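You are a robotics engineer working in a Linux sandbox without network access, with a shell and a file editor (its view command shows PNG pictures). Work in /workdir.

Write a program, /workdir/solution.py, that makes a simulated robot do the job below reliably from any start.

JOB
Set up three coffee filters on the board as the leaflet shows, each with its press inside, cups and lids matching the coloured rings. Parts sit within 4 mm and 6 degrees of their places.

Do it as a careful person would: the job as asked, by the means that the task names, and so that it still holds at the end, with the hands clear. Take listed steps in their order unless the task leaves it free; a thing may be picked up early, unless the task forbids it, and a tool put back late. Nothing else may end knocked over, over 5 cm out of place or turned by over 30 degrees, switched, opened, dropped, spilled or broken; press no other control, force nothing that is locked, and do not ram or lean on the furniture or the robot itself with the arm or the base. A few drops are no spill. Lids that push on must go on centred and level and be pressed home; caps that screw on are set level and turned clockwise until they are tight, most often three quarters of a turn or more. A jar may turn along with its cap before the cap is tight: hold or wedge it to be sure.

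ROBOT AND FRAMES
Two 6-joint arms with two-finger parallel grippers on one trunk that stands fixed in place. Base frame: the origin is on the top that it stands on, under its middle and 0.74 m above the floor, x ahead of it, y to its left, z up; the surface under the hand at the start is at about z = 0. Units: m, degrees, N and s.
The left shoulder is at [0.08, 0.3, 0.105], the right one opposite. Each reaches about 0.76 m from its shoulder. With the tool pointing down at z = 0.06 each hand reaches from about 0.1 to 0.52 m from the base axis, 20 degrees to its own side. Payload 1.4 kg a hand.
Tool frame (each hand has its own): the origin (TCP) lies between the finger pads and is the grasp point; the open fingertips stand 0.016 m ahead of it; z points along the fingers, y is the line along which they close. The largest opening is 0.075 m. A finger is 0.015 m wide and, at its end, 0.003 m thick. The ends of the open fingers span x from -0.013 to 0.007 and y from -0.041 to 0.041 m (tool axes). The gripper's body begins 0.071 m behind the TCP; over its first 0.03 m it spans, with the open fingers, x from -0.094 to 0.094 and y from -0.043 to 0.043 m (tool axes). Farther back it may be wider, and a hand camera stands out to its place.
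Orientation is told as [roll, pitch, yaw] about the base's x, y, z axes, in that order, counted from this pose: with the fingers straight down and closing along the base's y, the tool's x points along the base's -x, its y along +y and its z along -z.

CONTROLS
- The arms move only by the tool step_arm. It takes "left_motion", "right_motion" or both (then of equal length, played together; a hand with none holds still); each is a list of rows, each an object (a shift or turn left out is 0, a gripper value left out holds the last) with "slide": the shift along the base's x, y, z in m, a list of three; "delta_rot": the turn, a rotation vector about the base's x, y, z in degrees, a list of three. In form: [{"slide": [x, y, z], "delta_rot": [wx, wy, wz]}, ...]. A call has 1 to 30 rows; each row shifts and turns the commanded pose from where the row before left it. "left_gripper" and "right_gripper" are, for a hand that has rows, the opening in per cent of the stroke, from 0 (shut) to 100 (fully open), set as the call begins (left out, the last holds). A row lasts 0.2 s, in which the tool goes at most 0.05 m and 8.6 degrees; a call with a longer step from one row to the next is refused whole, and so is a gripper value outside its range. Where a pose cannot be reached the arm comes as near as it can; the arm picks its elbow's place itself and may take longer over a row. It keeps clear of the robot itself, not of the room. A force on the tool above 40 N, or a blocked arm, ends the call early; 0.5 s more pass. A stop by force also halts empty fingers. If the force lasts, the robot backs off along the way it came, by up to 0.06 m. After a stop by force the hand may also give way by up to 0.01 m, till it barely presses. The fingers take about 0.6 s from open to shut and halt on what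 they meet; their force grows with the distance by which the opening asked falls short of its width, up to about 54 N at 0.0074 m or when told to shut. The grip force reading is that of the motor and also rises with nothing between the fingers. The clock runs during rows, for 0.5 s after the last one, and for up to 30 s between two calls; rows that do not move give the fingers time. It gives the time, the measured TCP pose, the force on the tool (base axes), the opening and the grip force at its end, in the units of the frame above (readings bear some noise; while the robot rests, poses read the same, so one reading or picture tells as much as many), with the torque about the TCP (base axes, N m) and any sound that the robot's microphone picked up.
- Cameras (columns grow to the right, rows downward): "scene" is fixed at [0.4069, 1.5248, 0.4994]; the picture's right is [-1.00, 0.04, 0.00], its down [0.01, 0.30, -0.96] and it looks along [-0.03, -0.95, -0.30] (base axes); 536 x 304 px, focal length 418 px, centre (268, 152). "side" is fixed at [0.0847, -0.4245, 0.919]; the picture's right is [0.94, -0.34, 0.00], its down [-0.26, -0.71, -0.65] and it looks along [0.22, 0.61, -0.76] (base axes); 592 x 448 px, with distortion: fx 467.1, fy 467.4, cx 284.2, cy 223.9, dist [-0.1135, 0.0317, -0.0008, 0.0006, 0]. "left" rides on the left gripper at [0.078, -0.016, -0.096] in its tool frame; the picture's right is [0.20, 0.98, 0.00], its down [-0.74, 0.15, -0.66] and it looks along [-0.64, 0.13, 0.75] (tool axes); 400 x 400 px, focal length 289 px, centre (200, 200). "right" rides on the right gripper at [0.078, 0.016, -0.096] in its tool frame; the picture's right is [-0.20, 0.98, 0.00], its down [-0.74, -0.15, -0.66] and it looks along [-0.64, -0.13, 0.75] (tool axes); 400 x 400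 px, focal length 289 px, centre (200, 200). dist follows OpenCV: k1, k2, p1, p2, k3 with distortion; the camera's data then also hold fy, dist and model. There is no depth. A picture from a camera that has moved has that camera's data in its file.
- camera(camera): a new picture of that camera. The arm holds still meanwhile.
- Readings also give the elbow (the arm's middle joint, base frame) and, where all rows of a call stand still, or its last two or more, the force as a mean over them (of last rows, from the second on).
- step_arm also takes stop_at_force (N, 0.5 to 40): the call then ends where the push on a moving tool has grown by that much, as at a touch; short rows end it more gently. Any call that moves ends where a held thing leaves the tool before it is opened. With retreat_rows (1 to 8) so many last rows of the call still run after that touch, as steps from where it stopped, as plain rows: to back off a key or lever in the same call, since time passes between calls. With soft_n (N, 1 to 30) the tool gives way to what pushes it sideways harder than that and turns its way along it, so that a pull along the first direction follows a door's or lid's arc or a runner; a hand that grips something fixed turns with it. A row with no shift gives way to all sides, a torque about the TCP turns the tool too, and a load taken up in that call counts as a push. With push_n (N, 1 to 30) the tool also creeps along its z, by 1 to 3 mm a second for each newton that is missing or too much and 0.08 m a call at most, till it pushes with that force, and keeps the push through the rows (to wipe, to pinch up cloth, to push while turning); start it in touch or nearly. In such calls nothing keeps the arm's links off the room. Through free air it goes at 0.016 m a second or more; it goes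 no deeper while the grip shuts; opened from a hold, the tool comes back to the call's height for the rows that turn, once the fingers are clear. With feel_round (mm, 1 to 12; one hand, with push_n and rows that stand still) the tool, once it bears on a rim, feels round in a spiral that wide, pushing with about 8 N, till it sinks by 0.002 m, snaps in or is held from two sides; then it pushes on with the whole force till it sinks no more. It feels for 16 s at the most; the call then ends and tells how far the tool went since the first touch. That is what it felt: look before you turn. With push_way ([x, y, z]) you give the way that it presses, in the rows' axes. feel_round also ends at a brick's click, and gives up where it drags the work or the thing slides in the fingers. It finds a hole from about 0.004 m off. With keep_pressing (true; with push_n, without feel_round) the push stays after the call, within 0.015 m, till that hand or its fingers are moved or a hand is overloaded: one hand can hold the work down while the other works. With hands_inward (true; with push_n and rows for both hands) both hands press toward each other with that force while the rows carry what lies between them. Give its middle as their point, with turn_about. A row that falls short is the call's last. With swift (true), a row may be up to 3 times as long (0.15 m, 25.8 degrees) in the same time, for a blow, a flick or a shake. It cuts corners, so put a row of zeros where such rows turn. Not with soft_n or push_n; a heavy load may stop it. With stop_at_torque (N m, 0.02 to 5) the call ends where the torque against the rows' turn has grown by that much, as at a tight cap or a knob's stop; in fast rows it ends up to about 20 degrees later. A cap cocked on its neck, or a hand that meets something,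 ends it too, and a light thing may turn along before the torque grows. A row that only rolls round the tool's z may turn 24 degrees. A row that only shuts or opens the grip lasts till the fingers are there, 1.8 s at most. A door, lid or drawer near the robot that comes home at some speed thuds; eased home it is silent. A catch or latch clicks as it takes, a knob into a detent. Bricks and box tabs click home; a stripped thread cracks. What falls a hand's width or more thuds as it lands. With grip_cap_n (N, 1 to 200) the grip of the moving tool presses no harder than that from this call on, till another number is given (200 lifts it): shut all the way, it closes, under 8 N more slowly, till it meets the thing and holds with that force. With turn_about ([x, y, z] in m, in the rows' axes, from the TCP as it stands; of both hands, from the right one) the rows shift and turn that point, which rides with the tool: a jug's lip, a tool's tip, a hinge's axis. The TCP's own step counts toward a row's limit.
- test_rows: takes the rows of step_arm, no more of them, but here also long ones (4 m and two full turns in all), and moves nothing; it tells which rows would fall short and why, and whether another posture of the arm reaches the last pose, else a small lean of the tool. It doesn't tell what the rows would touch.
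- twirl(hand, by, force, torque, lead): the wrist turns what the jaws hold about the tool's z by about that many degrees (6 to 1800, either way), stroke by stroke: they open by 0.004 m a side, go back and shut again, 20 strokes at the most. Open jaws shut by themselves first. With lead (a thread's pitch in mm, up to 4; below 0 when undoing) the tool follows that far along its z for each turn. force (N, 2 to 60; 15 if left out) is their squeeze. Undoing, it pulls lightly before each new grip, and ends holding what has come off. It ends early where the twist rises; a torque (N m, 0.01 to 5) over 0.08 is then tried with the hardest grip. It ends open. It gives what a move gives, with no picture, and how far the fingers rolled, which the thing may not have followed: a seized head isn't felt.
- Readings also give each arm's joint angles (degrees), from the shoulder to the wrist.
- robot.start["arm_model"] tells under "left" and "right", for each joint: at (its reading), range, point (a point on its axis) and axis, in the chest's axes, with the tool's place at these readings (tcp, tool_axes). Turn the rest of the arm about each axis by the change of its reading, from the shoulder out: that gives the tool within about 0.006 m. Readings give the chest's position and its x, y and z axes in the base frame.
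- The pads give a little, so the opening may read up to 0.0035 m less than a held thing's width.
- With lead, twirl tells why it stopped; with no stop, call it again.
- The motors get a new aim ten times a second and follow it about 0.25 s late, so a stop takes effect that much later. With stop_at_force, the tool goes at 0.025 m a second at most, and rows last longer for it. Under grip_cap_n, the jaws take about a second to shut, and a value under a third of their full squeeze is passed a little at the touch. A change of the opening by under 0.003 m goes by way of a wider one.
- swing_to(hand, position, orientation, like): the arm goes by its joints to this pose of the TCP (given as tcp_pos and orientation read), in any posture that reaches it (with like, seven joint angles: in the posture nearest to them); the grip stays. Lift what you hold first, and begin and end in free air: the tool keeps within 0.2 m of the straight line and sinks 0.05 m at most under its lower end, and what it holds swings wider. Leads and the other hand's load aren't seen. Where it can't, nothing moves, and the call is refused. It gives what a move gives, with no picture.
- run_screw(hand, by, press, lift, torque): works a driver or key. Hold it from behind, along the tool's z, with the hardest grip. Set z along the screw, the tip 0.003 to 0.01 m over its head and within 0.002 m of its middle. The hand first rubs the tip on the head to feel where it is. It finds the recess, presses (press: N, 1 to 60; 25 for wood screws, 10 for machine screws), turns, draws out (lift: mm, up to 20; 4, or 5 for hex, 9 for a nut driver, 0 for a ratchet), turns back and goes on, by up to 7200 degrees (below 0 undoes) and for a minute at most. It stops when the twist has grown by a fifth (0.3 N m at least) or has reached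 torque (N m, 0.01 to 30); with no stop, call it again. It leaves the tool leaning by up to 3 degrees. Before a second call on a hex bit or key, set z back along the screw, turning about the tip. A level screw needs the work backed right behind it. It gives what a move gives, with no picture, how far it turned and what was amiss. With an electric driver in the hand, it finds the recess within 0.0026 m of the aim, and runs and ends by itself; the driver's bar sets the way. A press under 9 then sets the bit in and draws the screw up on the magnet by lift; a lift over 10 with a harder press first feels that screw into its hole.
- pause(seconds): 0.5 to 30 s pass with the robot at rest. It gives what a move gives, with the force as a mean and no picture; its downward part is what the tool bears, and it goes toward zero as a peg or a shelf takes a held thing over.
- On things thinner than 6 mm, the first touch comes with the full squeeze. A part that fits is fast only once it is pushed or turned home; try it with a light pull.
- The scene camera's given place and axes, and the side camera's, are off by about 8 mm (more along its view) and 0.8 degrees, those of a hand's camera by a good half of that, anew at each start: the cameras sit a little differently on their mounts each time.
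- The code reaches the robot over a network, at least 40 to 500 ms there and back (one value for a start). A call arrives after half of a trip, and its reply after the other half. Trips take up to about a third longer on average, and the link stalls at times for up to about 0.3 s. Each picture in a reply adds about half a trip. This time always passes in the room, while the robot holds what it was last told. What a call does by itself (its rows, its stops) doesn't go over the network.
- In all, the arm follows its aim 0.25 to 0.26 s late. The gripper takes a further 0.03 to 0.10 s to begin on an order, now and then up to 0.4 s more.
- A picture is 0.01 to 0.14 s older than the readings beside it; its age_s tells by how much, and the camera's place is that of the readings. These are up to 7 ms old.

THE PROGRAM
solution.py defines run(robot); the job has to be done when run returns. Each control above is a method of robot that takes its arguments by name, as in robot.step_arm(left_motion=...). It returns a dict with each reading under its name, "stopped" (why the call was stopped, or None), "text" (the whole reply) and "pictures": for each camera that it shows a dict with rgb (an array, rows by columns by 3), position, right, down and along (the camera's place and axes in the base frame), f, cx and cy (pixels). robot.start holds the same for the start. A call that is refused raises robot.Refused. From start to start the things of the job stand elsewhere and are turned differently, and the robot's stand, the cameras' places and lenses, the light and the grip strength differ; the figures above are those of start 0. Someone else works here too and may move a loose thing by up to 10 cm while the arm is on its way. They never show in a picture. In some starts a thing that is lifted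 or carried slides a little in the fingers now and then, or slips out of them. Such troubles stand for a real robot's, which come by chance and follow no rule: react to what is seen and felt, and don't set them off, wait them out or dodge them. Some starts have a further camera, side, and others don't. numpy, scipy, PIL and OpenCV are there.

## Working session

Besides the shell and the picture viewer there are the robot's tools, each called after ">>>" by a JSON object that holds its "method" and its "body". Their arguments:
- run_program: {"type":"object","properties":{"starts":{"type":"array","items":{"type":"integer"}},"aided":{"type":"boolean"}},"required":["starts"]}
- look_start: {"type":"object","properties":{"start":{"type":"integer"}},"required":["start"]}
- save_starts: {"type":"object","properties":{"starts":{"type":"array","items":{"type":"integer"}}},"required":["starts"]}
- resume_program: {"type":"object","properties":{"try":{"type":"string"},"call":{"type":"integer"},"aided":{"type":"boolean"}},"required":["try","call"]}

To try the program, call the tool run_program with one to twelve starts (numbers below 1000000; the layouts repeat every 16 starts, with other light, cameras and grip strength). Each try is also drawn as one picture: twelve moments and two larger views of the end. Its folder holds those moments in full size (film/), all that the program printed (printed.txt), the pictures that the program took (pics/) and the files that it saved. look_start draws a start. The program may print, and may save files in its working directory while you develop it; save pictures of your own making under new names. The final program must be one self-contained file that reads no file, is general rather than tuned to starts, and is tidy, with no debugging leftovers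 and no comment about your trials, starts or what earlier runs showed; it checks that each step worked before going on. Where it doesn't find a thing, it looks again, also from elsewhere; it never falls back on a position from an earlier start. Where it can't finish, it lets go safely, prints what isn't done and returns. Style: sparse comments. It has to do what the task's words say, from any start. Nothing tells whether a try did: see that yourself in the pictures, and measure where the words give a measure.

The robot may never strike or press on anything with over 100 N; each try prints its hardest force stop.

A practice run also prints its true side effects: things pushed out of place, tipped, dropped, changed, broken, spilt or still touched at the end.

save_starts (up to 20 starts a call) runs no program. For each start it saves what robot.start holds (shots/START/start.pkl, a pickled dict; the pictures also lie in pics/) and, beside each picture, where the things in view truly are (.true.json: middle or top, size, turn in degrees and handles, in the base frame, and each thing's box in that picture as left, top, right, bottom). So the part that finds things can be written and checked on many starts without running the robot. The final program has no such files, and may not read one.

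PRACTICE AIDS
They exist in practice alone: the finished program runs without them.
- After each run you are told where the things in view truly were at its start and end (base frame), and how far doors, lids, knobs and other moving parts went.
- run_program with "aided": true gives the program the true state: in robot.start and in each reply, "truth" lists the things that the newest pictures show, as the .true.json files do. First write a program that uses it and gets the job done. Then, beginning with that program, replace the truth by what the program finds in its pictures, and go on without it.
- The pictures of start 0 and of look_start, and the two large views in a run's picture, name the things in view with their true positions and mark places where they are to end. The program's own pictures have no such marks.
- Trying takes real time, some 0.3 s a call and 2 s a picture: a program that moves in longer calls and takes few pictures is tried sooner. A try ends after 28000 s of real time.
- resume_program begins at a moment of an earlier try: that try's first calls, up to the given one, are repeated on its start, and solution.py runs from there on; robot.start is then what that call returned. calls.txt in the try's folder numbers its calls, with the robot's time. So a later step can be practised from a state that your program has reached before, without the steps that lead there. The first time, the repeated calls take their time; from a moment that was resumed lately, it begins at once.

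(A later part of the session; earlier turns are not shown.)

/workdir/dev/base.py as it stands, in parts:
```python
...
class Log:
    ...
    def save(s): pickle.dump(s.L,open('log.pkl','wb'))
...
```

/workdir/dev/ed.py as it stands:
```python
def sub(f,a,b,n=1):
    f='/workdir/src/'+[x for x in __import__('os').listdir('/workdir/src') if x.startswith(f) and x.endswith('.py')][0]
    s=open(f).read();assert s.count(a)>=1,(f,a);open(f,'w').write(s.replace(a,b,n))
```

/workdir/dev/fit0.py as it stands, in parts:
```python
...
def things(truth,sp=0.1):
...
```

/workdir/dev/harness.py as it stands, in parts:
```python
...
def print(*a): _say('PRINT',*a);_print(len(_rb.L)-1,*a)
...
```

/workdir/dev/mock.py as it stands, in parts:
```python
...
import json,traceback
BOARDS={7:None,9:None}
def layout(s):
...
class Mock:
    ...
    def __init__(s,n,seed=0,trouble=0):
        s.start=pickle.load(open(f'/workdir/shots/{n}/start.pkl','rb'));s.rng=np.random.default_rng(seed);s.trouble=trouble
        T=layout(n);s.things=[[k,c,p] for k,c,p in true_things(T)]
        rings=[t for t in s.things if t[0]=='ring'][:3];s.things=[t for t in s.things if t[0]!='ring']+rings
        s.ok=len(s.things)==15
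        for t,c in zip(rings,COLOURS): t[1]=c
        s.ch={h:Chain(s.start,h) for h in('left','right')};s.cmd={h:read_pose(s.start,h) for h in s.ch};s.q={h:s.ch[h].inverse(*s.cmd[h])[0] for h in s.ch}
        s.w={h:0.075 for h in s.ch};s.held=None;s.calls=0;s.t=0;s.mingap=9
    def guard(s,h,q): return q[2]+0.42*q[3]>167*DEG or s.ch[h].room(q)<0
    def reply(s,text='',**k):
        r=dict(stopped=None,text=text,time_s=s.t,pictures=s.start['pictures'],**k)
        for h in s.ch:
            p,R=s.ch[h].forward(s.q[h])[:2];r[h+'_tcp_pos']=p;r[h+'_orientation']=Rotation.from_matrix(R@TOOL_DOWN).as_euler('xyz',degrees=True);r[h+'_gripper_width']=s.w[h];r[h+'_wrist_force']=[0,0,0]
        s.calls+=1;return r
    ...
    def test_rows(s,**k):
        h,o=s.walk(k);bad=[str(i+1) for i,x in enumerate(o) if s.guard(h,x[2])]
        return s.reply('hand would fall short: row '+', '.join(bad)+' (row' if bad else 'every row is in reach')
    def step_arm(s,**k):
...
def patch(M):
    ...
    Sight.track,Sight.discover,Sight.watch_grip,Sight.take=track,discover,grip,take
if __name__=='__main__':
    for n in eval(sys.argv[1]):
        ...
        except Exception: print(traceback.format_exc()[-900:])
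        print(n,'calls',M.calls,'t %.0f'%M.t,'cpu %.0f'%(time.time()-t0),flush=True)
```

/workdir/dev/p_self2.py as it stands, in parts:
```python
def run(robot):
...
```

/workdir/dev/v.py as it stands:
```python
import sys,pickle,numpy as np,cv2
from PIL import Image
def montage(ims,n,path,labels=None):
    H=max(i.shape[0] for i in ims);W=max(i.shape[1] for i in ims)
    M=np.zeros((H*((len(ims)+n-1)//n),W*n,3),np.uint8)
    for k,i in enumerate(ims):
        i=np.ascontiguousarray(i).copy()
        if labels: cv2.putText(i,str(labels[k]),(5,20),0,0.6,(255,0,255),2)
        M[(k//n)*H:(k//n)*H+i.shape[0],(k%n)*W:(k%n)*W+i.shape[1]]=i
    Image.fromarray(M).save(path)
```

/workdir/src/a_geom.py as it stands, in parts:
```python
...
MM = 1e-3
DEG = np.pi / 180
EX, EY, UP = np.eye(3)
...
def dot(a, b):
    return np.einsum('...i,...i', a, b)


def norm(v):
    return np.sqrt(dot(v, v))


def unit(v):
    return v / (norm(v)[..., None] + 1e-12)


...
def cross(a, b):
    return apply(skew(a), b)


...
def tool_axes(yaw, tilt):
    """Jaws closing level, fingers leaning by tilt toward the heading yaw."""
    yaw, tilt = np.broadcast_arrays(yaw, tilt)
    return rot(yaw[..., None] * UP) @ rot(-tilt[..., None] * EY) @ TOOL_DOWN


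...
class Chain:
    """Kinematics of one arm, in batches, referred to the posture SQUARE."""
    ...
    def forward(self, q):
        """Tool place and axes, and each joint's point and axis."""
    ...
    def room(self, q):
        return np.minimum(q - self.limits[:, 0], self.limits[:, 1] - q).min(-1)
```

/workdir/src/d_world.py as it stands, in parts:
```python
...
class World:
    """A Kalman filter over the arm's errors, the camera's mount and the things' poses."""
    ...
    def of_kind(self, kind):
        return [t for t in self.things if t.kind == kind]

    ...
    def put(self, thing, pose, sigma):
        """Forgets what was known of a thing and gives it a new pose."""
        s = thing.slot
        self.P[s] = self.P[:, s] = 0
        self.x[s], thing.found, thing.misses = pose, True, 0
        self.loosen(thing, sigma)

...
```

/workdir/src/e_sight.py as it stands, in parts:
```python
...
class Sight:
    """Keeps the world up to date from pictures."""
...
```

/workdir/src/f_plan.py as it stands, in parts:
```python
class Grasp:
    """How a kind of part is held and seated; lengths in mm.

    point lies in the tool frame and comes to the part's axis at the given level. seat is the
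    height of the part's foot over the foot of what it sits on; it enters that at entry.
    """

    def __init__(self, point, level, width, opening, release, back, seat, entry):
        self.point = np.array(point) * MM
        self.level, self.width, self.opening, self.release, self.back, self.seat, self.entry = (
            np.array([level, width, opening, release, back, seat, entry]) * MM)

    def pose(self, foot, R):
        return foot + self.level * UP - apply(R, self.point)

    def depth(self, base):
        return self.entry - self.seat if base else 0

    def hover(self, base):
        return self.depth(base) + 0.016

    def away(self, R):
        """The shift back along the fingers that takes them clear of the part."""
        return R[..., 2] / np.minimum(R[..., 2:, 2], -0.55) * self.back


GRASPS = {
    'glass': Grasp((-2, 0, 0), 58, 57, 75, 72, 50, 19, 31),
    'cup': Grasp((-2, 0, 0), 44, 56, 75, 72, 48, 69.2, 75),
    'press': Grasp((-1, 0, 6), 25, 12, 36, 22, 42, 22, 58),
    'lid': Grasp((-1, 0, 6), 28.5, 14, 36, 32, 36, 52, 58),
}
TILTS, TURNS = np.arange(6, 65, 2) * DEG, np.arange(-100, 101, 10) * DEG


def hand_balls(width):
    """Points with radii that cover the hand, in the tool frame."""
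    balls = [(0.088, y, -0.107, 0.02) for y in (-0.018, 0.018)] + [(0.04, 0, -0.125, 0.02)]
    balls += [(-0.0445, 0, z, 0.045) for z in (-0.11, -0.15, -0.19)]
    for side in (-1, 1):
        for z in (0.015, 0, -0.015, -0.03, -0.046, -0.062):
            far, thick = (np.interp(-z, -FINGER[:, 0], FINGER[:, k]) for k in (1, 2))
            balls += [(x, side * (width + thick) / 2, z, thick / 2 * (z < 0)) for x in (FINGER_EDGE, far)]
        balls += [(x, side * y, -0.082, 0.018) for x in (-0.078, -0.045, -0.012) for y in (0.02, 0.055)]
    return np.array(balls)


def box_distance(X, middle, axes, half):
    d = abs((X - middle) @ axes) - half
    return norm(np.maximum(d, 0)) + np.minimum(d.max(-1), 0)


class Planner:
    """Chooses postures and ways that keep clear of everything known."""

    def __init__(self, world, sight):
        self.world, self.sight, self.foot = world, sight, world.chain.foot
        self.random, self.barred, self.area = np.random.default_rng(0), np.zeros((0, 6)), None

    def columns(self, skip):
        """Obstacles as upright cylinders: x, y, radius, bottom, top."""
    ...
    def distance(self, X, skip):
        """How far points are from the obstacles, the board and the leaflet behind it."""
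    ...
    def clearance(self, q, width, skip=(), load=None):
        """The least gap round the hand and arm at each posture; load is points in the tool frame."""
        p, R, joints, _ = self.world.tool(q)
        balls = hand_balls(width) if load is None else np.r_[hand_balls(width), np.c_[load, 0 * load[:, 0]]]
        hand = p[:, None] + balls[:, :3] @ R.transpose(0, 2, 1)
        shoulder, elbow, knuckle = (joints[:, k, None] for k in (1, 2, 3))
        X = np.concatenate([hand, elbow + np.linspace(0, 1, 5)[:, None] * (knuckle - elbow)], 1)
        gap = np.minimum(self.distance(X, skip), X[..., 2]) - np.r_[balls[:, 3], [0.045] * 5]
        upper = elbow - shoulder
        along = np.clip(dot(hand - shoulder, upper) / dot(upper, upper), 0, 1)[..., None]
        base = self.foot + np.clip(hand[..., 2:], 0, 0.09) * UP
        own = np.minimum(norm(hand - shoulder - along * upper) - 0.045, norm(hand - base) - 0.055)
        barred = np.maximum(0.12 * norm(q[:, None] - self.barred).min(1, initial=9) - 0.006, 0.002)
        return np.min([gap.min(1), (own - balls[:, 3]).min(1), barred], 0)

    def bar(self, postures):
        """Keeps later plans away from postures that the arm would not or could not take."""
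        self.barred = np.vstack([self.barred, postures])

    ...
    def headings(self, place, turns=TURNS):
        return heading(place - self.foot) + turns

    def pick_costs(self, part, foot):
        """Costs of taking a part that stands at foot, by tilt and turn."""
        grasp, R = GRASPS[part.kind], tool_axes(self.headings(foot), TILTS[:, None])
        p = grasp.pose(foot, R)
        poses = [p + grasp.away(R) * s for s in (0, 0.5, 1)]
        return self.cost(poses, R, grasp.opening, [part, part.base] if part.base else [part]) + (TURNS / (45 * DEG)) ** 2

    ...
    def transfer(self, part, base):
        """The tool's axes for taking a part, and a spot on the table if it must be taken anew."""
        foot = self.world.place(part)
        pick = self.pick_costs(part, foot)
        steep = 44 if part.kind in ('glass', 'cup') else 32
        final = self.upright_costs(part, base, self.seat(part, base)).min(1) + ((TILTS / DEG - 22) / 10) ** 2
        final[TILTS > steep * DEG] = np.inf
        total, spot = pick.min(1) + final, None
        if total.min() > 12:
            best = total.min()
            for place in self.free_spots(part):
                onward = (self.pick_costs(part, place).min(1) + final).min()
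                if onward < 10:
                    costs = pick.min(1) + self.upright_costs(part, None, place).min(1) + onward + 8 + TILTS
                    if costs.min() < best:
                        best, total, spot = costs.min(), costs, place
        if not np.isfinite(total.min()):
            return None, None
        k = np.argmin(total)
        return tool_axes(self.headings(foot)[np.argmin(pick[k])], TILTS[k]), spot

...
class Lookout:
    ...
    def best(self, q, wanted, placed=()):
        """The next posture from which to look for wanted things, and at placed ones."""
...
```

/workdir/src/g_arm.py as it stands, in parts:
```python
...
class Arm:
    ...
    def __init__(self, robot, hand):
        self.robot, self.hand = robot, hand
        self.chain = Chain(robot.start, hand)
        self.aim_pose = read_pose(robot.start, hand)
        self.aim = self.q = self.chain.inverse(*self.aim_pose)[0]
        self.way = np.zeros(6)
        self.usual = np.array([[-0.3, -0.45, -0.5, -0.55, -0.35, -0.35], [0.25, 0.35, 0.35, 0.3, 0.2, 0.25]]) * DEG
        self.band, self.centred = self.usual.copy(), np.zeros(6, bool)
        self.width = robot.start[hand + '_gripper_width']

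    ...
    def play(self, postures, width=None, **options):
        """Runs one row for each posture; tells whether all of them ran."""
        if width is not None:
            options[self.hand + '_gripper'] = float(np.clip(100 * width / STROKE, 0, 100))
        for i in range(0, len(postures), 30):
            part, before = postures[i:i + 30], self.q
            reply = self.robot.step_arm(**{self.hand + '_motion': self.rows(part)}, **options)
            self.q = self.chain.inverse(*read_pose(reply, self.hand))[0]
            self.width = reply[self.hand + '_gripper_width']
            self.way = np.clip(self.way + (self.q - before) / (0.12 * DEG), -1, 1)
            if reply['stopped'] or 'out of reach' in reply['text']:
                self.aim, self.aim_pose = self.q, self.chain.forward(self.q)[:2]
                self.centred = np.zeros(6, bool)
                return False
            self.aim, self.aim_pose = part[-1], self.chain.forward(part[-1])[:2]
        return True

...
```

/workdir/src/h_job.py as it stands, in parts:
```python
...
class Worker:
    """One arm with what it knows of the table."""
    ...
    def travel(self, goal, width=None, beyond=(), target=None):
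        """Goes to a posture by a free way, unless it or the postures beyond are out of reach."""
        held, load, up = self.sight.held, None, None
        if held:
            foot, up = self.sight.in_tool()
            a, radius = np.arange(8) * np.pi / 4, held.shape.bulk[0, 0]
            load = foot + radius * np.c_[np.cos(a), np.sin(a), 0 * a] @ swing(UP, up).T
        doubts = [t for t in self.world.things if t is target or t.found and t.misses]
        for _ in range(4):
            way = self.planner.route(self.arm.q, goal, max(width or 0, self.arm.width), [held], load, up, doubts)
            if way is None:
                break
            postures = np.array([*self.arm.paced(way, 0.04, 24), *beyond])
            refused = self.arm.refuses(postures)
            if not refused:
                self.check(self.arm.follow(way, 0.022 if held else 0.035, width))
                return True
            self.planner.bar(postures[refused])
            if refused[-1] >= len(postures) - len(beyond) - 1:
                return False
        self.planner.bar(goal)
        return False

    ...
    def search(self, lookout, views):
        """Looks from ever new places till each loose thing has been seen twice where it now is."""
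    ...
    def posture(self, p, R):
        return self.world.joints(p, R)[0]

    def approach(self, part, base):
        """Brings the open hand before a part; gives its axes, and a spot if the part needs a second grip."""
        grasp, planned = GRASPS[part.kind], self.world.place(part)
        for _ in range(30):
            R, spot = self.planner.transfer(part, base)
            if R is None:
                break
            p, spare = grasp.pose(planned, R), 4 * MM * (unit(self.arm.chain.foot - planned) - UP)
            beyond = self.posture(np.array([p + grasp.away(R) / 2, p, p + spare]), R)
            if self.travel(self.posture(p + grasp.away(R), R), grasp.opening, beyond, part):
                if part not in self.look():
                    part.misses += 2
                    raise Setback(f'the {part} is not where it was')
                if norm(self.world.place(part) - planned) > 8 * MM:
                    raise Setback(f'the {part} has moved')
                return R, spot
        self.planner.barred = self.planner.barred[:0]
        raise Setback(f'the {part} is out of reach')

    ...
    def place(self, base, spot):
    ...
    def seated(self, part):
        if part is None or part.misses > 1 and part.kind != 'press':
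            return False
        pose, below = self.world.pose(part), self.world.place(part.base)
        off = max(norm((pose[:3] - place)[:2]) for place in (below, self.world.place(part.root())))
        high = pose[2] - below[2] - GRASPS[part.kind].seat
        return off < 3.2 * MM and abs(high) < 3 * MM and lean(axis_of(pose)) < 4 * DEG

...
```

```bash
cd /workdir && cat > dev/a11.py <<'E'
exec(open('/workdir/dev/lib.py').read())
import re,collections
st,out=pickle.load(open('runs/011_start4/self.pkl','rb'));G=collections.defaultdict(dict);D=[]
Ws={h:World(Chain(st,h),h) for h in('left','right')};Ps={h:Planner(W,Sight(W)) for h,W in Ws.items()}
for h,kind,x,y,turn,tilt,dz,q,t,w in out:
    m=re.search(r'fall short: row (\d+)',t);k=int(m.group(1))-1 if m else len(q)
    mine=Ps[h].clearance(q[-8:-4],w).min()>0.003
    G[h,kind,x,y][turn,tilt]=('%3d'%max(min(round(dz[k-1]*1000),99),-20) if k<len(q) else '  .')+('*' if mine else ' ')
    ch=Ws[h].chain
    for i in range(min(k+1,len(q))):
        if i<6 and i!=k: continue
        p,R,J,A=ch.forward(q[i]);D.append(dict(h=h,q=q[i],p=p,R=R,J=J,foot=ch.foot,bad=i==k,last=i==k-1,i=i-2,s=4,w=w))
pickle.dump(D,open('dev/self2.pkl','wb'))
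for c,g in G.items():
    print(c);print('    ',''.join('%4d'%t for t in range(-105,106,15)))
    for tilt in (-14,-6,2,10,18,28,40): print('%4d'%tilt,''.join(g.get((t,tilt),'   x') for t in range(-105,106,15)))
E
python dev/a11.py
```

```text
('left', 'cup', 0.052, 0.148)
     -105 -90 -75 -60 -45 -30 -15   0  15  30  45  60  75  90 105
 -14  28* 32* 28* 48  99  99  16   .*  .   .*  .* 28* 28* 32* 28*
  -6  28* 28* 28* -4*  .* 16 -12   .   .   .   .* 28* 28* 32* 28*
   2  28* 32* 28*  4*  .*  0  20  16   .   .   .* 28* 32* 32* 28*
  10  28* 32* 32*  8*  .* 24  40  40 -16   .  -8* 20* 32* 32* 28*
  18  28* 32* 28* 12*-12* 36  70  70  12   .   0* 20* 32* 32* 28*
  28    x 32* 24* 12* -4* 70  99  99  40 -16   4* 20* 32* 32*   x
  40    x   x 24* 12   4* 99  99  99  70  -4   8* 20  28*   x   x
('left', 'cup', 0.016, 0.174)
     -105 -90 -75 -60 -45 -30 -15   0  15  30  45  60  75  90 105
 -14  32  32  28* 28*  .*-12  99  99  70  28  32* 32* 32* 32  32 
  -6  32  32  28* 28*  .* 12  20  12   .  28  28* 32* 32* 32  32 
   2  32  32  32   0*  .* 28  36  32 -12  28  32* 32* 32  32  32 
  10  32  32  32   8   .* 40  70  48  12  32  32* 32  32  32  32 
  18  32  32  32  16   .  70  70  70  28  24  32  32  32  32  32 
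  28    x 32  32  32  -8  70  99  99  44  24  32  32  32  32    x
  40    x   x 32  44  32  99  99  99  99  20  32  40  32    x   x
('left', 'lid', 0.106, 0.175)
     -105 -90 -75 -60 -45 -30 -15   0  15  30  45  60  75  90 105
 -14  28  24   8*  4*  .* -4   0 -12   .   .   .*  .*  .*  0   8 
  -6  28  20   8*  8*  0* 20  28  20   .   .   .*  .*-12*  4   8 
   2  24  20   8   8*  8* 36  44  44   0   .   .*  .*  4   8   8 
  10  20  20   8  12* 12* 70  70  70  20   .   .*  0* 12  16  12 
  18  16  16   8  12  16* 70  99  99  40   . -12*  8  16  20  12 
  28    x  8   4  16  20  99  99  99  70  -4   8  16  20  24    x
  40    x   x  4  20  24  99  99  99  99   8  16  20  24    x   x
('left', 'cup', 0.073, 0.067)
     -105 -90 -75 -60 -45 -30 -15   0  15  30  45  60  75  90 105
 -14  99  99  99  99  99  99  99  40   8   4  -8   .   .*  .*  .*
  -6  70  99  99  70  99  99  99  32   4   0  -4 -16   .   .   . 
   2  32  99  70  16  36  99  99  24   4  -4  -4  -8   .   .  48 
  10  20  70  16   .   .  40  70  16   4  -4  -4  -8   .   .  99 
  18   4  16   .   .*  .*  .  24   4   0  -4  -4   0 -16   .  99 
  28 -12   .   .*  .*  .*  .*  . -16  -4  -8   0   8   8   .  99 
  40    x  .*  .*  .*  .*  .*  0*  0 -12  -8   0  48  99  99    x
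('right', 'press', 0.17, -0.25)
     -105 -90 -75 -60 -45 -30 -15   0  15  30  45  60  75  90 105
 -14   .   .   .*  .*  .   .   .  16  24  20   0   .*  .*  .   4 
  -6   .   .   .   .*  .   .  -4  40  44  36   0   .*  .   .  -4 
   2   .   .   .   .   .   .  20  70  70  70   0   .   .   . -16 
  10   .   .   .   .   .   .  36  99  99  70  12   .   .   .   . 
  18   .   .   .  12   .   0  48  99  99  99  20  20   .   .   . 
  28    x  .   .  32  36  20  70  99  99  99  40  44   .   .    x
  40    x   x  .  44  70  44  99  99  99  99  70  70   .    x   x
('right', 'glass', 0.104, -0.165)
     -105 -90 -75 -60 -45 -30 -15   0  15  30  45  60  75  90 105
 -14  16* 16* 16*  .*  .*  .*  .   .   .   0* 16* 16* 16* 16* 12*
  -6  16* 16* 16*  .*  .*  .   .  -8  -4 -12  16* 16* 16* 16* 12*
   2  16* 16* 16*  .*  .*  .   .  12  16   4  16* 16* 16* 16* 16*
  10  16* 16* 16*  .*  .*  . -12  32  36  20  16* 16* 16* 16* 16*
  18  16* 16* 16*-12*  .*  .   8  48  48  32  16* 16* 16* 16* 12*
  28    x 20*  8* -8   .   .  32  70  70  48   8  20  16* 20*   x
  40    x   x  8   8 -16   .  70  99  99  70   8  16  16    x   x
('right', 'glass', 0.054, -0.095)
     -105 -90 -75 -60 -45 -30 -15   0  15  30  45  60  75  90 105
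 -14   .*  .*  .*  .*  .  -4  28  99  99  99  70  99  99  99   . 
  -6   .*  .*  .*  .*  . -12  16  99  99  36  32  70  99  99   . 
   2   .*  .*  .*  .*  . -16   4  70   4   .* -8  36  70   0   .*
  10   .*  .*  .   .*  .   .  -8  28   .*  .*  .* -8* 20   .   .*
  18   .*  .   .   .*  .*  .   .*  .*  .*  .*  .*  .*  .*  .   .*
  28    x 24   .   .*  .*  .*  .  16  12   .*  .*  .*  .*  .*   x
  40    x 99   .   .*  .*  .*  .  70  70 -16*  .*  .*  .*  .*   x
```

```bash
cd /workdir && cat > dev/a12.py <<'E'
exec(open('/workdir/dev/lib.py').read())
from scipy.optimize import least_squares
import collections
D=pickle.load(open('dev/self.pkl','rb'))+pickle.load(open('dev/self2.pkl','rb'))
D=[d for k,d in enumerate(D) if d['bad'] or d['last'] or k%14==0]
p,R,J,foot=(np.array([d[k] for d in D]) for k in('p','R','J','foot'));bad=np.array([d['bad'] for d in D]);idx=np.array([d['i'] for d in D]);sg=np.array([1 if d['h']=='left' else -1 for d in D]);w=np.array([d.get('w',0.075) for d in D])
edge=bad&(idx>6);print(len(D),bad.sum(),edge.sum())
def seg(X,a,b):
    a,b=a[:,None],b[:,None];t=np.clip(dot(X-a,b-a)/dot(b-a,b-a),0,1)[...,None];return norm(X-a-t*(b-a))
def box(X,half): d=abs(X)-half;return norm(np.maximum(d,0))+np.minimum(d.max(-1),0)
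out=unit((J[:,1]-foot)*[1,1,0]);side=cross(np.broadcast_to(UP,out.shape),out);Z=0*p
names='cam cam2 tip mid rail rail2 motor'.split()
def gaps(v):
    b=v[:28].reshape(7,4);o=v[28:];L=[];r=[];nm=[]
    for k in range(7):
        for s in ((1,) if k in(0,1,6) else (1,-1)):
            X=np.tile(b[k,:3],(len(p),1));X[:,1]=X[:,1]*(sg if k<2 else s)+(s*w/2 if k in(2,3) else 0);L.append(X);r.append(b[k,3]);nm.append(names[k])
    H=p[:,None]+np.stack(L,1)@R.transpose(0,2,1)
    g=np.stack([box(H-foot[:,None]-o[0]*EX,o[1:4]),seg(H,J[:,1]-side*o[4],J[:,1]+side*o[4])-o[5],seg(H,J[:,1],J[:,2])-o[6],box(H-o[7]*EX,o[8:11]),seg(H,Z+o[11]*EX,Z+o[11]*EX+UP+o[12]*EX)-o[13],seg(H,foot,foot+UP*o[14])-o[15]],-1)-np.array(r)[:,None]
    return g,nm
v0=np.array([0.085,-0.016,-0.105,0.028, 0.04,-0.01,-0.12,0.02, 0,0.003,0.01,0.006, -0.005,0.008,-0.03,0.012, -0.012,0.055,-0.082,0.018, -0.07,0.055,-0.082,0.018, -0.0445,0,-0.14,0.04,
  0,0.04,0.1,0.06, 0.02,0.04,0.03, 0,0.05,0.05,0.07, 0,-0.1,0.025, 0.07,0.04])
lo,hi=v0-0.04,v0+0.04;rad=np.r_[np.arange(7)*4+3,29,30,31,32,33,34,36,37,38,41,43];lo[rad]=np.maximum(lo[rad],0.001);lo[40],hi[40]=-0.6,0.1
rng=np.random.default_rng(0);best=None
for trial in range(3):
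    v=np.clip(v0+rng.normal(0,0.006*(trial>0),len(v0)),lo+1e-4,hi-1e-4)
    for T in (0.005,0.001):
        def res(v):
            g=gaps(v)[0].reshape(len(p),-1);m=g.min(1);x=m-T*np.log(np.exp(-(g-m[:,None])/T).sum(1))
            return np.r_[np.where(bad,np.maximum(x+0.0005,0),np.minimum(x-0.0005,0))/0.002,np.where(edge,np.minimum(x+0.006,0),0)/0.004,(v-v0)/0.015*(np.arange(len(v))!=40)]
        s=least_squares(res,v,loss='soft_l1',x_scale=0.01,max_nfev=20,bounds=(lo,hi));v=s.x
    print(s.cost)
    if best is None or s.cost<best[0]: best=s.cost,v
v=best[1];np.save('dev/guard.npy',v);print(v[:28].reshape(7,4)*1000,v[28:]*1000);g,nm=gaps(v);x=g.min((1,2))*1000
print('edge',np.percentile(x[edge],[0,5,25,50,75,95,99,100]),'ok',np.percentile(x[~bad],[0,1,5,25,50]))
print(collections.Counter((int(np.argmin(g[i].min(0))),nm[np.argmin(g[i].min(1))]) for i in np.nonzero(edge)[0]).most_common(20))
E
time python dev/a12.py
```

```text
3707 962 732
617.7775817306871
615.4069845720514
625.1184026010826
[[  79.2  -20.1 -114.8   24.3]
 [  60.5  -11.9 -115.8   22.3]
 [  -0.9   -6.     2.5   19.8]
 [ -13.3    6.8  -57.6   30. ]
 [   2.1   56.5  -89.2    1. ]
 [ -74.7   45.2  -55.6   21.9]
 [ -60.8  -39.4 -180.    57.4]] [  -2.5   26.7  106.1   53.4    1.    41.2   37.7   -1.2   30.3   27.9   76.4   33.8 -369.2   18.9   70.    40. ]
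edge [-16.8  -7.2  -3.4  -1.    1.2   5.2   9.8  21.5] ok [-14.2  -5.3  -1.7   3.6  13. ]
[((0, 'tip'), 239), ((2, 'cam'), 142), ((1, 'cam'), 63), ((1, 'mid'), 54), ((4, 'rail2'), 45), ((3, 'mid'), 27), ((0, 'cam'), 25), ((0, 'mid'), 20), ((1, 'tip'), 20), ((1, 'cam2'), 15), ((4, 'tip'), 14), ((1, 'rail'), 13), ((4, 'cam'), 10), ((4, 'mid'), 10), ((3, 'rail2'), 8), ((4, 'motor'), 8), ((3, 'tip'), 8), ((0, 'rail2'), 4), ((4, 'cam2'), 2), ((1, 'motor'), 1)]
real	3m5.734s
user	3m15.366s
sys	0m0.636s
```

```bash
cd /workdir && python - <<'E'
exec(open('/workdir/dev/ed.py').read())
sub('f',"np.arange(6, 65, 2) * DEG","np.arange(-10, 65, 2) * DEG")
sub('f','''def hand_balls(width):
    """Points with radii that cover the hand, in the tool frame."""
    balls = [(0.088, y, -0.107, 0.02) for y in (-0.018, 0.018)] + [(0.04, 0, -0.125, 0.02)]
''','''def hand_balls(width, lens):
    """Points with radii that cover the hand, in the tool frame."""
    balls = [(0.085, lens[1] + y, -0.107, 0.02) for y in (-0.009, 0.009)] + [(0.04, lens[1] / 2, -0.125, 0.02)]
''')
sub('f','''class Planner:''','''def rod_distance(X, a, b):
    along = np.clip(dot(X - a, b - a) / dot(b - a, b - a), 0, 1)[..., None]
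    return norm(X - a - along * (b - a))


class Planner:''')
s=open('/workdir/src/f_plan.py').read()
a=s.index("        balls = hand_balls(width) if load");b=s.index("    def bar(self")
s=s[:a]+'''        balls = hand_balls(width, self.world.lens)
        if load is not None:
            balls = np.r_[balls, np.c_[load, 0 * load[:, 0]]]
        hand = p[:, None] + balls[:, :3] @ R.transpose(0, 2, 1)
        shoulder, elbow, knuckle = (joints[:, k, None] for k in (1, 2, 3))
        X = np.concatenate([hand, elbow + np.linspace(0, 1, 5)[:, None] * (knuckle - elbow)], 1)
        gap = np.minimum(self.distance(X, skip), X[..., 2]) - np.r_[balls[:, 3], [0.045] * 5]
        own = np.min([rod_distance(hand, shoulder, elbow) - 0.036, rod_distance(hand, self.foot, self.foot + 0.09 * UP) - 0.042,
                      box_distance(hand, self.foot, np.eye(3), [0.036, 0.1, 0.02])], 0) - balls[:, 3]
        return np.min([gap.min(1), own.min(1), np.maximum(self.leeway(q, width), 0.002)], 0)

    def leeway(self, q, width):
        """How far the arm, as it reads its own posture, is from refusing to come nearer to the robot."""
        p, R, joints, _ = self.world.chain.forward(q)
        side = np.sign(self.world.lens[1])
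        balls = np.array([(0.079, 0.02 * side, -0.115, 0.024), (0.06, 0.012 * side, -0.116, 0.022)] + [
            (x, s * y, z, r) for s in (-1, 1) for x, y, z, r in
            ((-0.001, width / 2 - 0.006, 0.003, 0.02), (-0.013, width / 2 + 0.007, -0.058, 0.03), (-0.075, 0.045, -0.056, 0.022))])
        X, shoulder = p[:, None] + balls[:, :3] @ R.transpose(0, 2, 1), joints[:, 1, None]
        gap = np.min([box_distance(X, self.foot, np.eye(3), [0.028, 0.106, 0.053]), norm(X - shoulder) - 0.041,
                      rod_distance(X, shoulder, joints[:, 2, None]) - 0.038, box_distance(X, 0, np.eye(3), [0.03, 0.028, 0.076]),
                      rod_distance(X, 0.034 * EX, UP - 0.335 * EX) - 0.019], 0) - balls[:, 3]
        return np.minimum(gap.min(1) + 0.002, 0.12 * norm(q[:, None] - self.barred).min(1, initial=9) - 0.006)

'''+s[b:]
open('/workdir/src/f_plan.py','w').write(s)
sub('f',"""        steep = 44 if part.kind in ('glass', 'cup') else 32
""","""        least, most = np.array(GRASPS[part.kind].tilts) * DEG
""")
sub('f',"final[TILTS > steep * DEG] = np.inf","final[(TILTS < least) | (TILTS > most)] = np.inf")
sub('f',"back, seat, entry):\n        self.point = np.array(point) * MM","back, seat, entry, tilts):\n        self.point, self.tilts = np.array(point) * MM, tilts")
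sub('f',"19, 31)","19, 31, (-5, 45))");sub('f',"69.2, 75)","69.2, 75, (-5, 45))");sub('f',"22, 58)","22, 58, (5, 33))");sub('f',"52, 58)","52, 58, (-5, 33))")
sub('f',"it enters that at entry.\n","it enters that at entry.\n    tilts bound the fingers' lean in degrees when it is seated.\n")
s=open('/workdir/dev/mock.py').read()
s=s.replace("def guard(s,h,q): return q[2]+0.42*q[3]>167*DEG or s.ch[h].room(q)<0","""def guard(s,h,q):
        if not hasattr(s,'P'): s.P={x:Planner(World(s.ch[x],x),None) for x in s.ch}
        return s.P[h].leeway(q[None],s.w[h] if s.w[h]>0.02 else 0.02)[0]<0.004 or s.ch[h].room(q)<0""")
s=s.replace("        rings=[t for t","""        if n%16 in BOARDS and not any(t[0]=='ring' for t in s.things): c,y=BOARDS[n%16];s.things+=[['ring',None,np.r_[c,0]+0.105*i*np.array([np.cos(y*DEG),np.sin(y*DEG),0])] for i in(-1,0,1)]
        rings=[t for t""").replace("BOARDS={7:None,9:None}","BOARDS={7:((0.385,0.209),-135),9:((0.428,-0.18),-45)}")
s=s.replace("        return s.reply('hand would","        s.refusals=getattr(s,'refusals',0)+bool(bad)\n        return s.reply('hand would").replace("'cpu %.0f'%(time.time()-t0)","'cpu %.0f'%(time.time()-t0),'refusals',M.refusals")
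open('/workdir/dev/mock.py','w').write(s)
E
cat > dev/par.sh <<'E'
#!/bin/bash
cd /workdir; export OMP_NUM_THREADS=1 OPENBLAS_NUM_THREADS=1
python dev/mock.py "$1" $3 > /tmp/m1.txt 2>&1 & python dev/mock.py "$2" $3 > /tmp/m2.txt 2>&1; wait; cat /tmp/m1.txt /tmp/m2.txt | grep -v "All three" | uniq -c | cut -c1-160
E
chmod +x dev/par.sh; dev/par.sh "range(0,16,2)" "range(1,16,2)"
```

```text
Still running in the background as job /tmp/bash_jobs.1000/97b66a10b80d (pid 3419).
```

```bash
cat /tmp/m1.txt /tmp/m2.txt | grep -v "All three" | uniq -c | cut -c1-160
```

```text
      1 0 calls 279 t 412 cpu 39 refusals 0
      1 the arm was stopped
      1 2 calls 296 t 438 cpu 40 refusals 1
      1 4 calls 298 t 434 cpu 37 refusals 0
      1 6 calls 300 t 439 cpu 39 refusals 0
      1 8 calls 296 t 436 cpu 38 refusals 0
      1 10 calls 282 t 428 cpu 32 refusals 0
      1 12 calls 295 t 433 cpu 37 refusals 0
      1 14 calls 275 t 407 cpu 31 refusals 0
      1 1 calls 275 t 408 cpu 40 refusals 0
      1 3 calls 277 t 414 cpu 34 refusals 0
      1 5 calls 299 t 437 cpu 37 refusals 0
      1 7 calls 277 t 416 cpu 38 refusals 0
      1 9 calls 280 t 414 cpu 35 refusals 0
      1 11 incomplete 12
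      1 13 calls 284 t 424 cpu 30 refusals 0
```

```bash
kill -- -$(cat /tmp/bash_jobs.1000/97b66a10b80d/pid); cd /workdir; cat > dev/t13.py <<'E'
exec(open('/workdir/dev/mock.py').read().split("if __name__")[0])
def setup(n):
    M=Mock(n);h='left' if M.things[-1][2][1]>0 else 'right';W=World(M.ch[h],h);S=Sight(W);P=Planner(W,S)
    for t in M.things: th=[x for x in W.of_kind(t[0]) if x.colour==t[1] and not x.found][0];W.put(th,np.r_[t[2],0,0],W.STANDING)
    P.area=ConvexHull([W.place(t)[:2] for t in W.things]).equations
    return W,P
if __name__=='__main__':
    W,P=setup(int(sys.argv[1]));part=[t for t in W.things if str(t)==sys.argv[2]][0]
    c=P.pick_costs(part,W.place(part));print('    ',''.join('%4d'%round(t/DEG) for t in TURNS))
    for t,row in zip(TILTS,c):
        if np.isfinite(row).any(): print('%4d'%round(t/DEG),''.join('%4.0f'%x if np.isfinite(x) else '   .' for x in row))
    g=GRASPS[part.kind];R=tool_axes(P.headings(W.place(part)),TILTS[[2,6,10],None]);q=W.joints(g.pose(W.place(part),R),R)[0]
    for k in range(3): print((P.leeway(q[k],g.opening)*1000).round().astype(int))
E
python dev/t13.py 15 'red cup'; timeout 100 python dev/mock.py [15] 0 v | tail -5
```

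```text
     -100 -90 -80 -70 -60 -50 -40 -30 -20 -10   0  10  20  30  40  50  60  70  80  90 100
 -10    .   .   .   .   .   5   6   .   .   .   .   7   .   .   .   .   .   .   .   .   .
  -8    .   .   .   .   .   5   6   .   .   .   .   .   .   .   .   .   .   .   .   .   .
  -6    .   .   .   .   .   5   7   .   .   .   .   .   .   .   .   .   .   .   .   .   .
  -4    .   .   .   .   .   5   7   .   .   .   .   .   .   .   .   .   .   .   .   .   .
  -2    .   .   .   .   .   5   8   .   .   .   .   .   .   .   .   .   .   .   .   .   .
   0    .   .   .   .   .   5   .   .   .   .   .   .   .   .   .   .   .   .   .   .   .
   2    .   .   .   .   .   5   .   .   .   .   .   .   .   .   .   .   .   .   .   .   .
   4    .   .   .   .   9   5   .   .   .   .   .   .   .   .   .   .   .   .   .   .   .
   6    .   .   .   .   9   5   .   .   .   .   .   .   .   .   .   .   .   .   .   .   .
   8    .   .   .   .   9   5   .   .   .   .   .   .   .   .   .   .   .   .   .   .   .
  10    .   .   .   .   .   5   .   .   .   .   .   .   .   .   .   .   .   .   .   .   .
  12    .   .   .   .   .   6   .   .   .   .   .   .   .   .   .   .   .   .   .   .   .
  14    .   .   .   .   .   6   .   .   .   .   .   .   .   .   .   .   .   .   .   .   .
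  16    .   .   .   .   .   7   .   .   .   .   .   .   .   .   .   .   .   .   .   .   .
  18    .   .   .   .   .   7   .   .   .   .   .   .   .   .   .   .   .   .   .   .   .
[-19 -14  -8  -3   3   8  10   1  -5  -4   1   6   0  -5 -10 -15 -20 -21 -16 -11  -6]
[-18 -13  -8  -2   3   8   6  -6 -15 -17 -11   1   1  -5 -10 -15 -19 -21 -17 -12  -6]
[-18 -13  -8  -2   3   9   4 -13 -26 -30 -23  -9   1  -4 -10 -15 -19 -22 -17 -12  -7]
```

```bash
cd /workdir; cat > dev/t14.py <<'E'
exec(open('/workdir/dev/mock.py').read().split("if __name__")[0])
M=Mock(int(sys.argv[1]));patch(M)
_t=Worker.travel;n=0
def tr(s,goal,*a,**k):
    global n
    c=M.calls;t0=time.time();r=_t(s,goal,*a,**k)
    if not r:
        print(c,M.calls,'fail',s.arm.q/DEG,goal/DEG,len(s.planner.barred),'%.1f'%(time.time()-t0),s.sight.held,flush=True);n+=1
        if n>5: raise SystemExit
    return r
Worker.travel=tr;run(M)
E
timeout 200 python -u dev/t14.py 15
```

```text
82 83 fail [-43.7 -32.7 103.5  84.   51.9 101.7] [105.3 -36.2 135.7  72.1  78.7 -53.2] 2 1.4 None
83 84 fail [-43.7 -32.7 103.5  84.   51.9 101.7] [ 99.1 -38.7 136.7  72.7  74.5 -58.9] 4 0.7 None
84 85 fail [-43.7 -32.7 103.5  84.   51.9 101.7] [115.1 -29.8 133.2  72.3  85.8 -44.1] 5 1.0 None
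85 86 fail [-43.7 -32.7 103.5  84.   51.9 101.7] [118.9 -26.1 131.8  72.8  88.7 -40.4] 6 1.3 None
86 87 fail [-43.7 -32.7 103.5  84.   51.9 101.7] [122.2 -22.3 130.3  73.6  91.2 -37.1] 7 1.2 None
87 88 fail [-43.7 -32.7 103.5  84.   51.9 101.7] [125.  -18.3 128.6  74.6  93.4 -34.1] 8 1.0 None
```

```bash
cd /workdir; python - <<'E'
exec(open('/workdir/dev/ed.py').read())
sub('f',"np.arange(-100, 101, 10) * DEG","np.arange(-100, 101, 5) * DEG")
sub('h',"""            p, spare = grasp.pose(planned, R), 4 * MM * (unit(self.arm.chain.foot - planned) - UP)
            beyond = self.posture(np.array([p + grasp.away(R) / 2, p, p + spare]), R)
""","""            p = grasp.pose(planned, R)
            beyond = self.posture(np.array([p + grasp.away(R) / 2, p - 1.5 * MM * UP]), R)
""")
sub('g',"""                self.centred = np.zeros(6, bool)
                return False
""","""                self.centred, self.stopped = np.zeros(6, bool), reply['stopped']
                return False
""")
sub('g',"""            return False
        side, far""","""            return not self.stopped and norm(self.aim_pose[0] - self.chain.forward(way[-1])[0]) < 6 * MM
        side, far""")
sub('g',"self.band, self.centred = self.usual.copy(), np.zeros(6, bool)","self.band, self.centred, self.stopped = self.usual.copy(), np.zeros(6, bool), None")
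E
sed -i 's/BOARDS={7/BOARDS={11:((0.428,-0.18),-45),7/; s/\[0\]<0.004 or/[0]<0.0025 or/' dev/mock.py; grep -l board shots/{7,9,11,23,25,27}/pics/*.true.json | head -3; timeout 400 dev/par.sh "[15,11,8]" "[2,4,12]" 1
```

```text
      1   (slip)
      1 the glass slipped out
      1   (moved press None )
      1   (moved lid green )
      1   (moved press None )
      1 the press is not where it was
      1   (slip)
      1 the press slipped out
      2   (moved lid green )
      1 the green lid is not where it was
      1 15 calls 356 t 532 cpu 58 refusals 0
      1   (moved cup gold )
      1   (slip)
      1 the glass slipped out
      1   (moved cup red )
      1   (moved lid red )
      1 the red cup is not where it was
      1 11 calls 355 t 499 cpu 46 refusals 0
      1   (slip)
      1 the glass slipped out
      1   (moved lid gold )
      1   (slip)
      1 the red cup slipped out
      1   (moved press None )
      1   (moved lid gold )
      8 the fingers did not get round the gold cup
      1 gave up on the cup of the gold ring
      1 Not done: cup on the gold ring, cup on the green ring, press on the red ring, press on the gold ring, press on the green ring, lid on the red ring, lid 
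      1 8 calls 227 t 338 cpu 66 refusals 0
      1   (moved press None )
      1 the press is not where it was
      1   (slip)
      1 the press slipped out
      1   (moved lid green )
      3 the arm was stopped
      1 2 calls 356 t 522 cpu 85 refusals 1
      1   (slip)
      1 the press slipped out
      7 the press is out of reach
      1 gave up on the press of the green ring
      1 Not done: press on the green ring, lid on the red ring, lid on the gold ring, lid on the green ring
      1 4 calls 231 t 341 cpu 110 refusals 0
      1   (moved cup gold )
      2   (moved press None )
      1   (slip)
      1 the press slipped out
      7 the press is out of reach
      1 gave up on the press of the red ring
      1 Not done: press on the red ring, press on the gold ring, press on the green ring, lid on the red ring, lid on the gold ring, lid on the green ring
      1 12 calls 173 t 259 cpu 96 refusals 0
```

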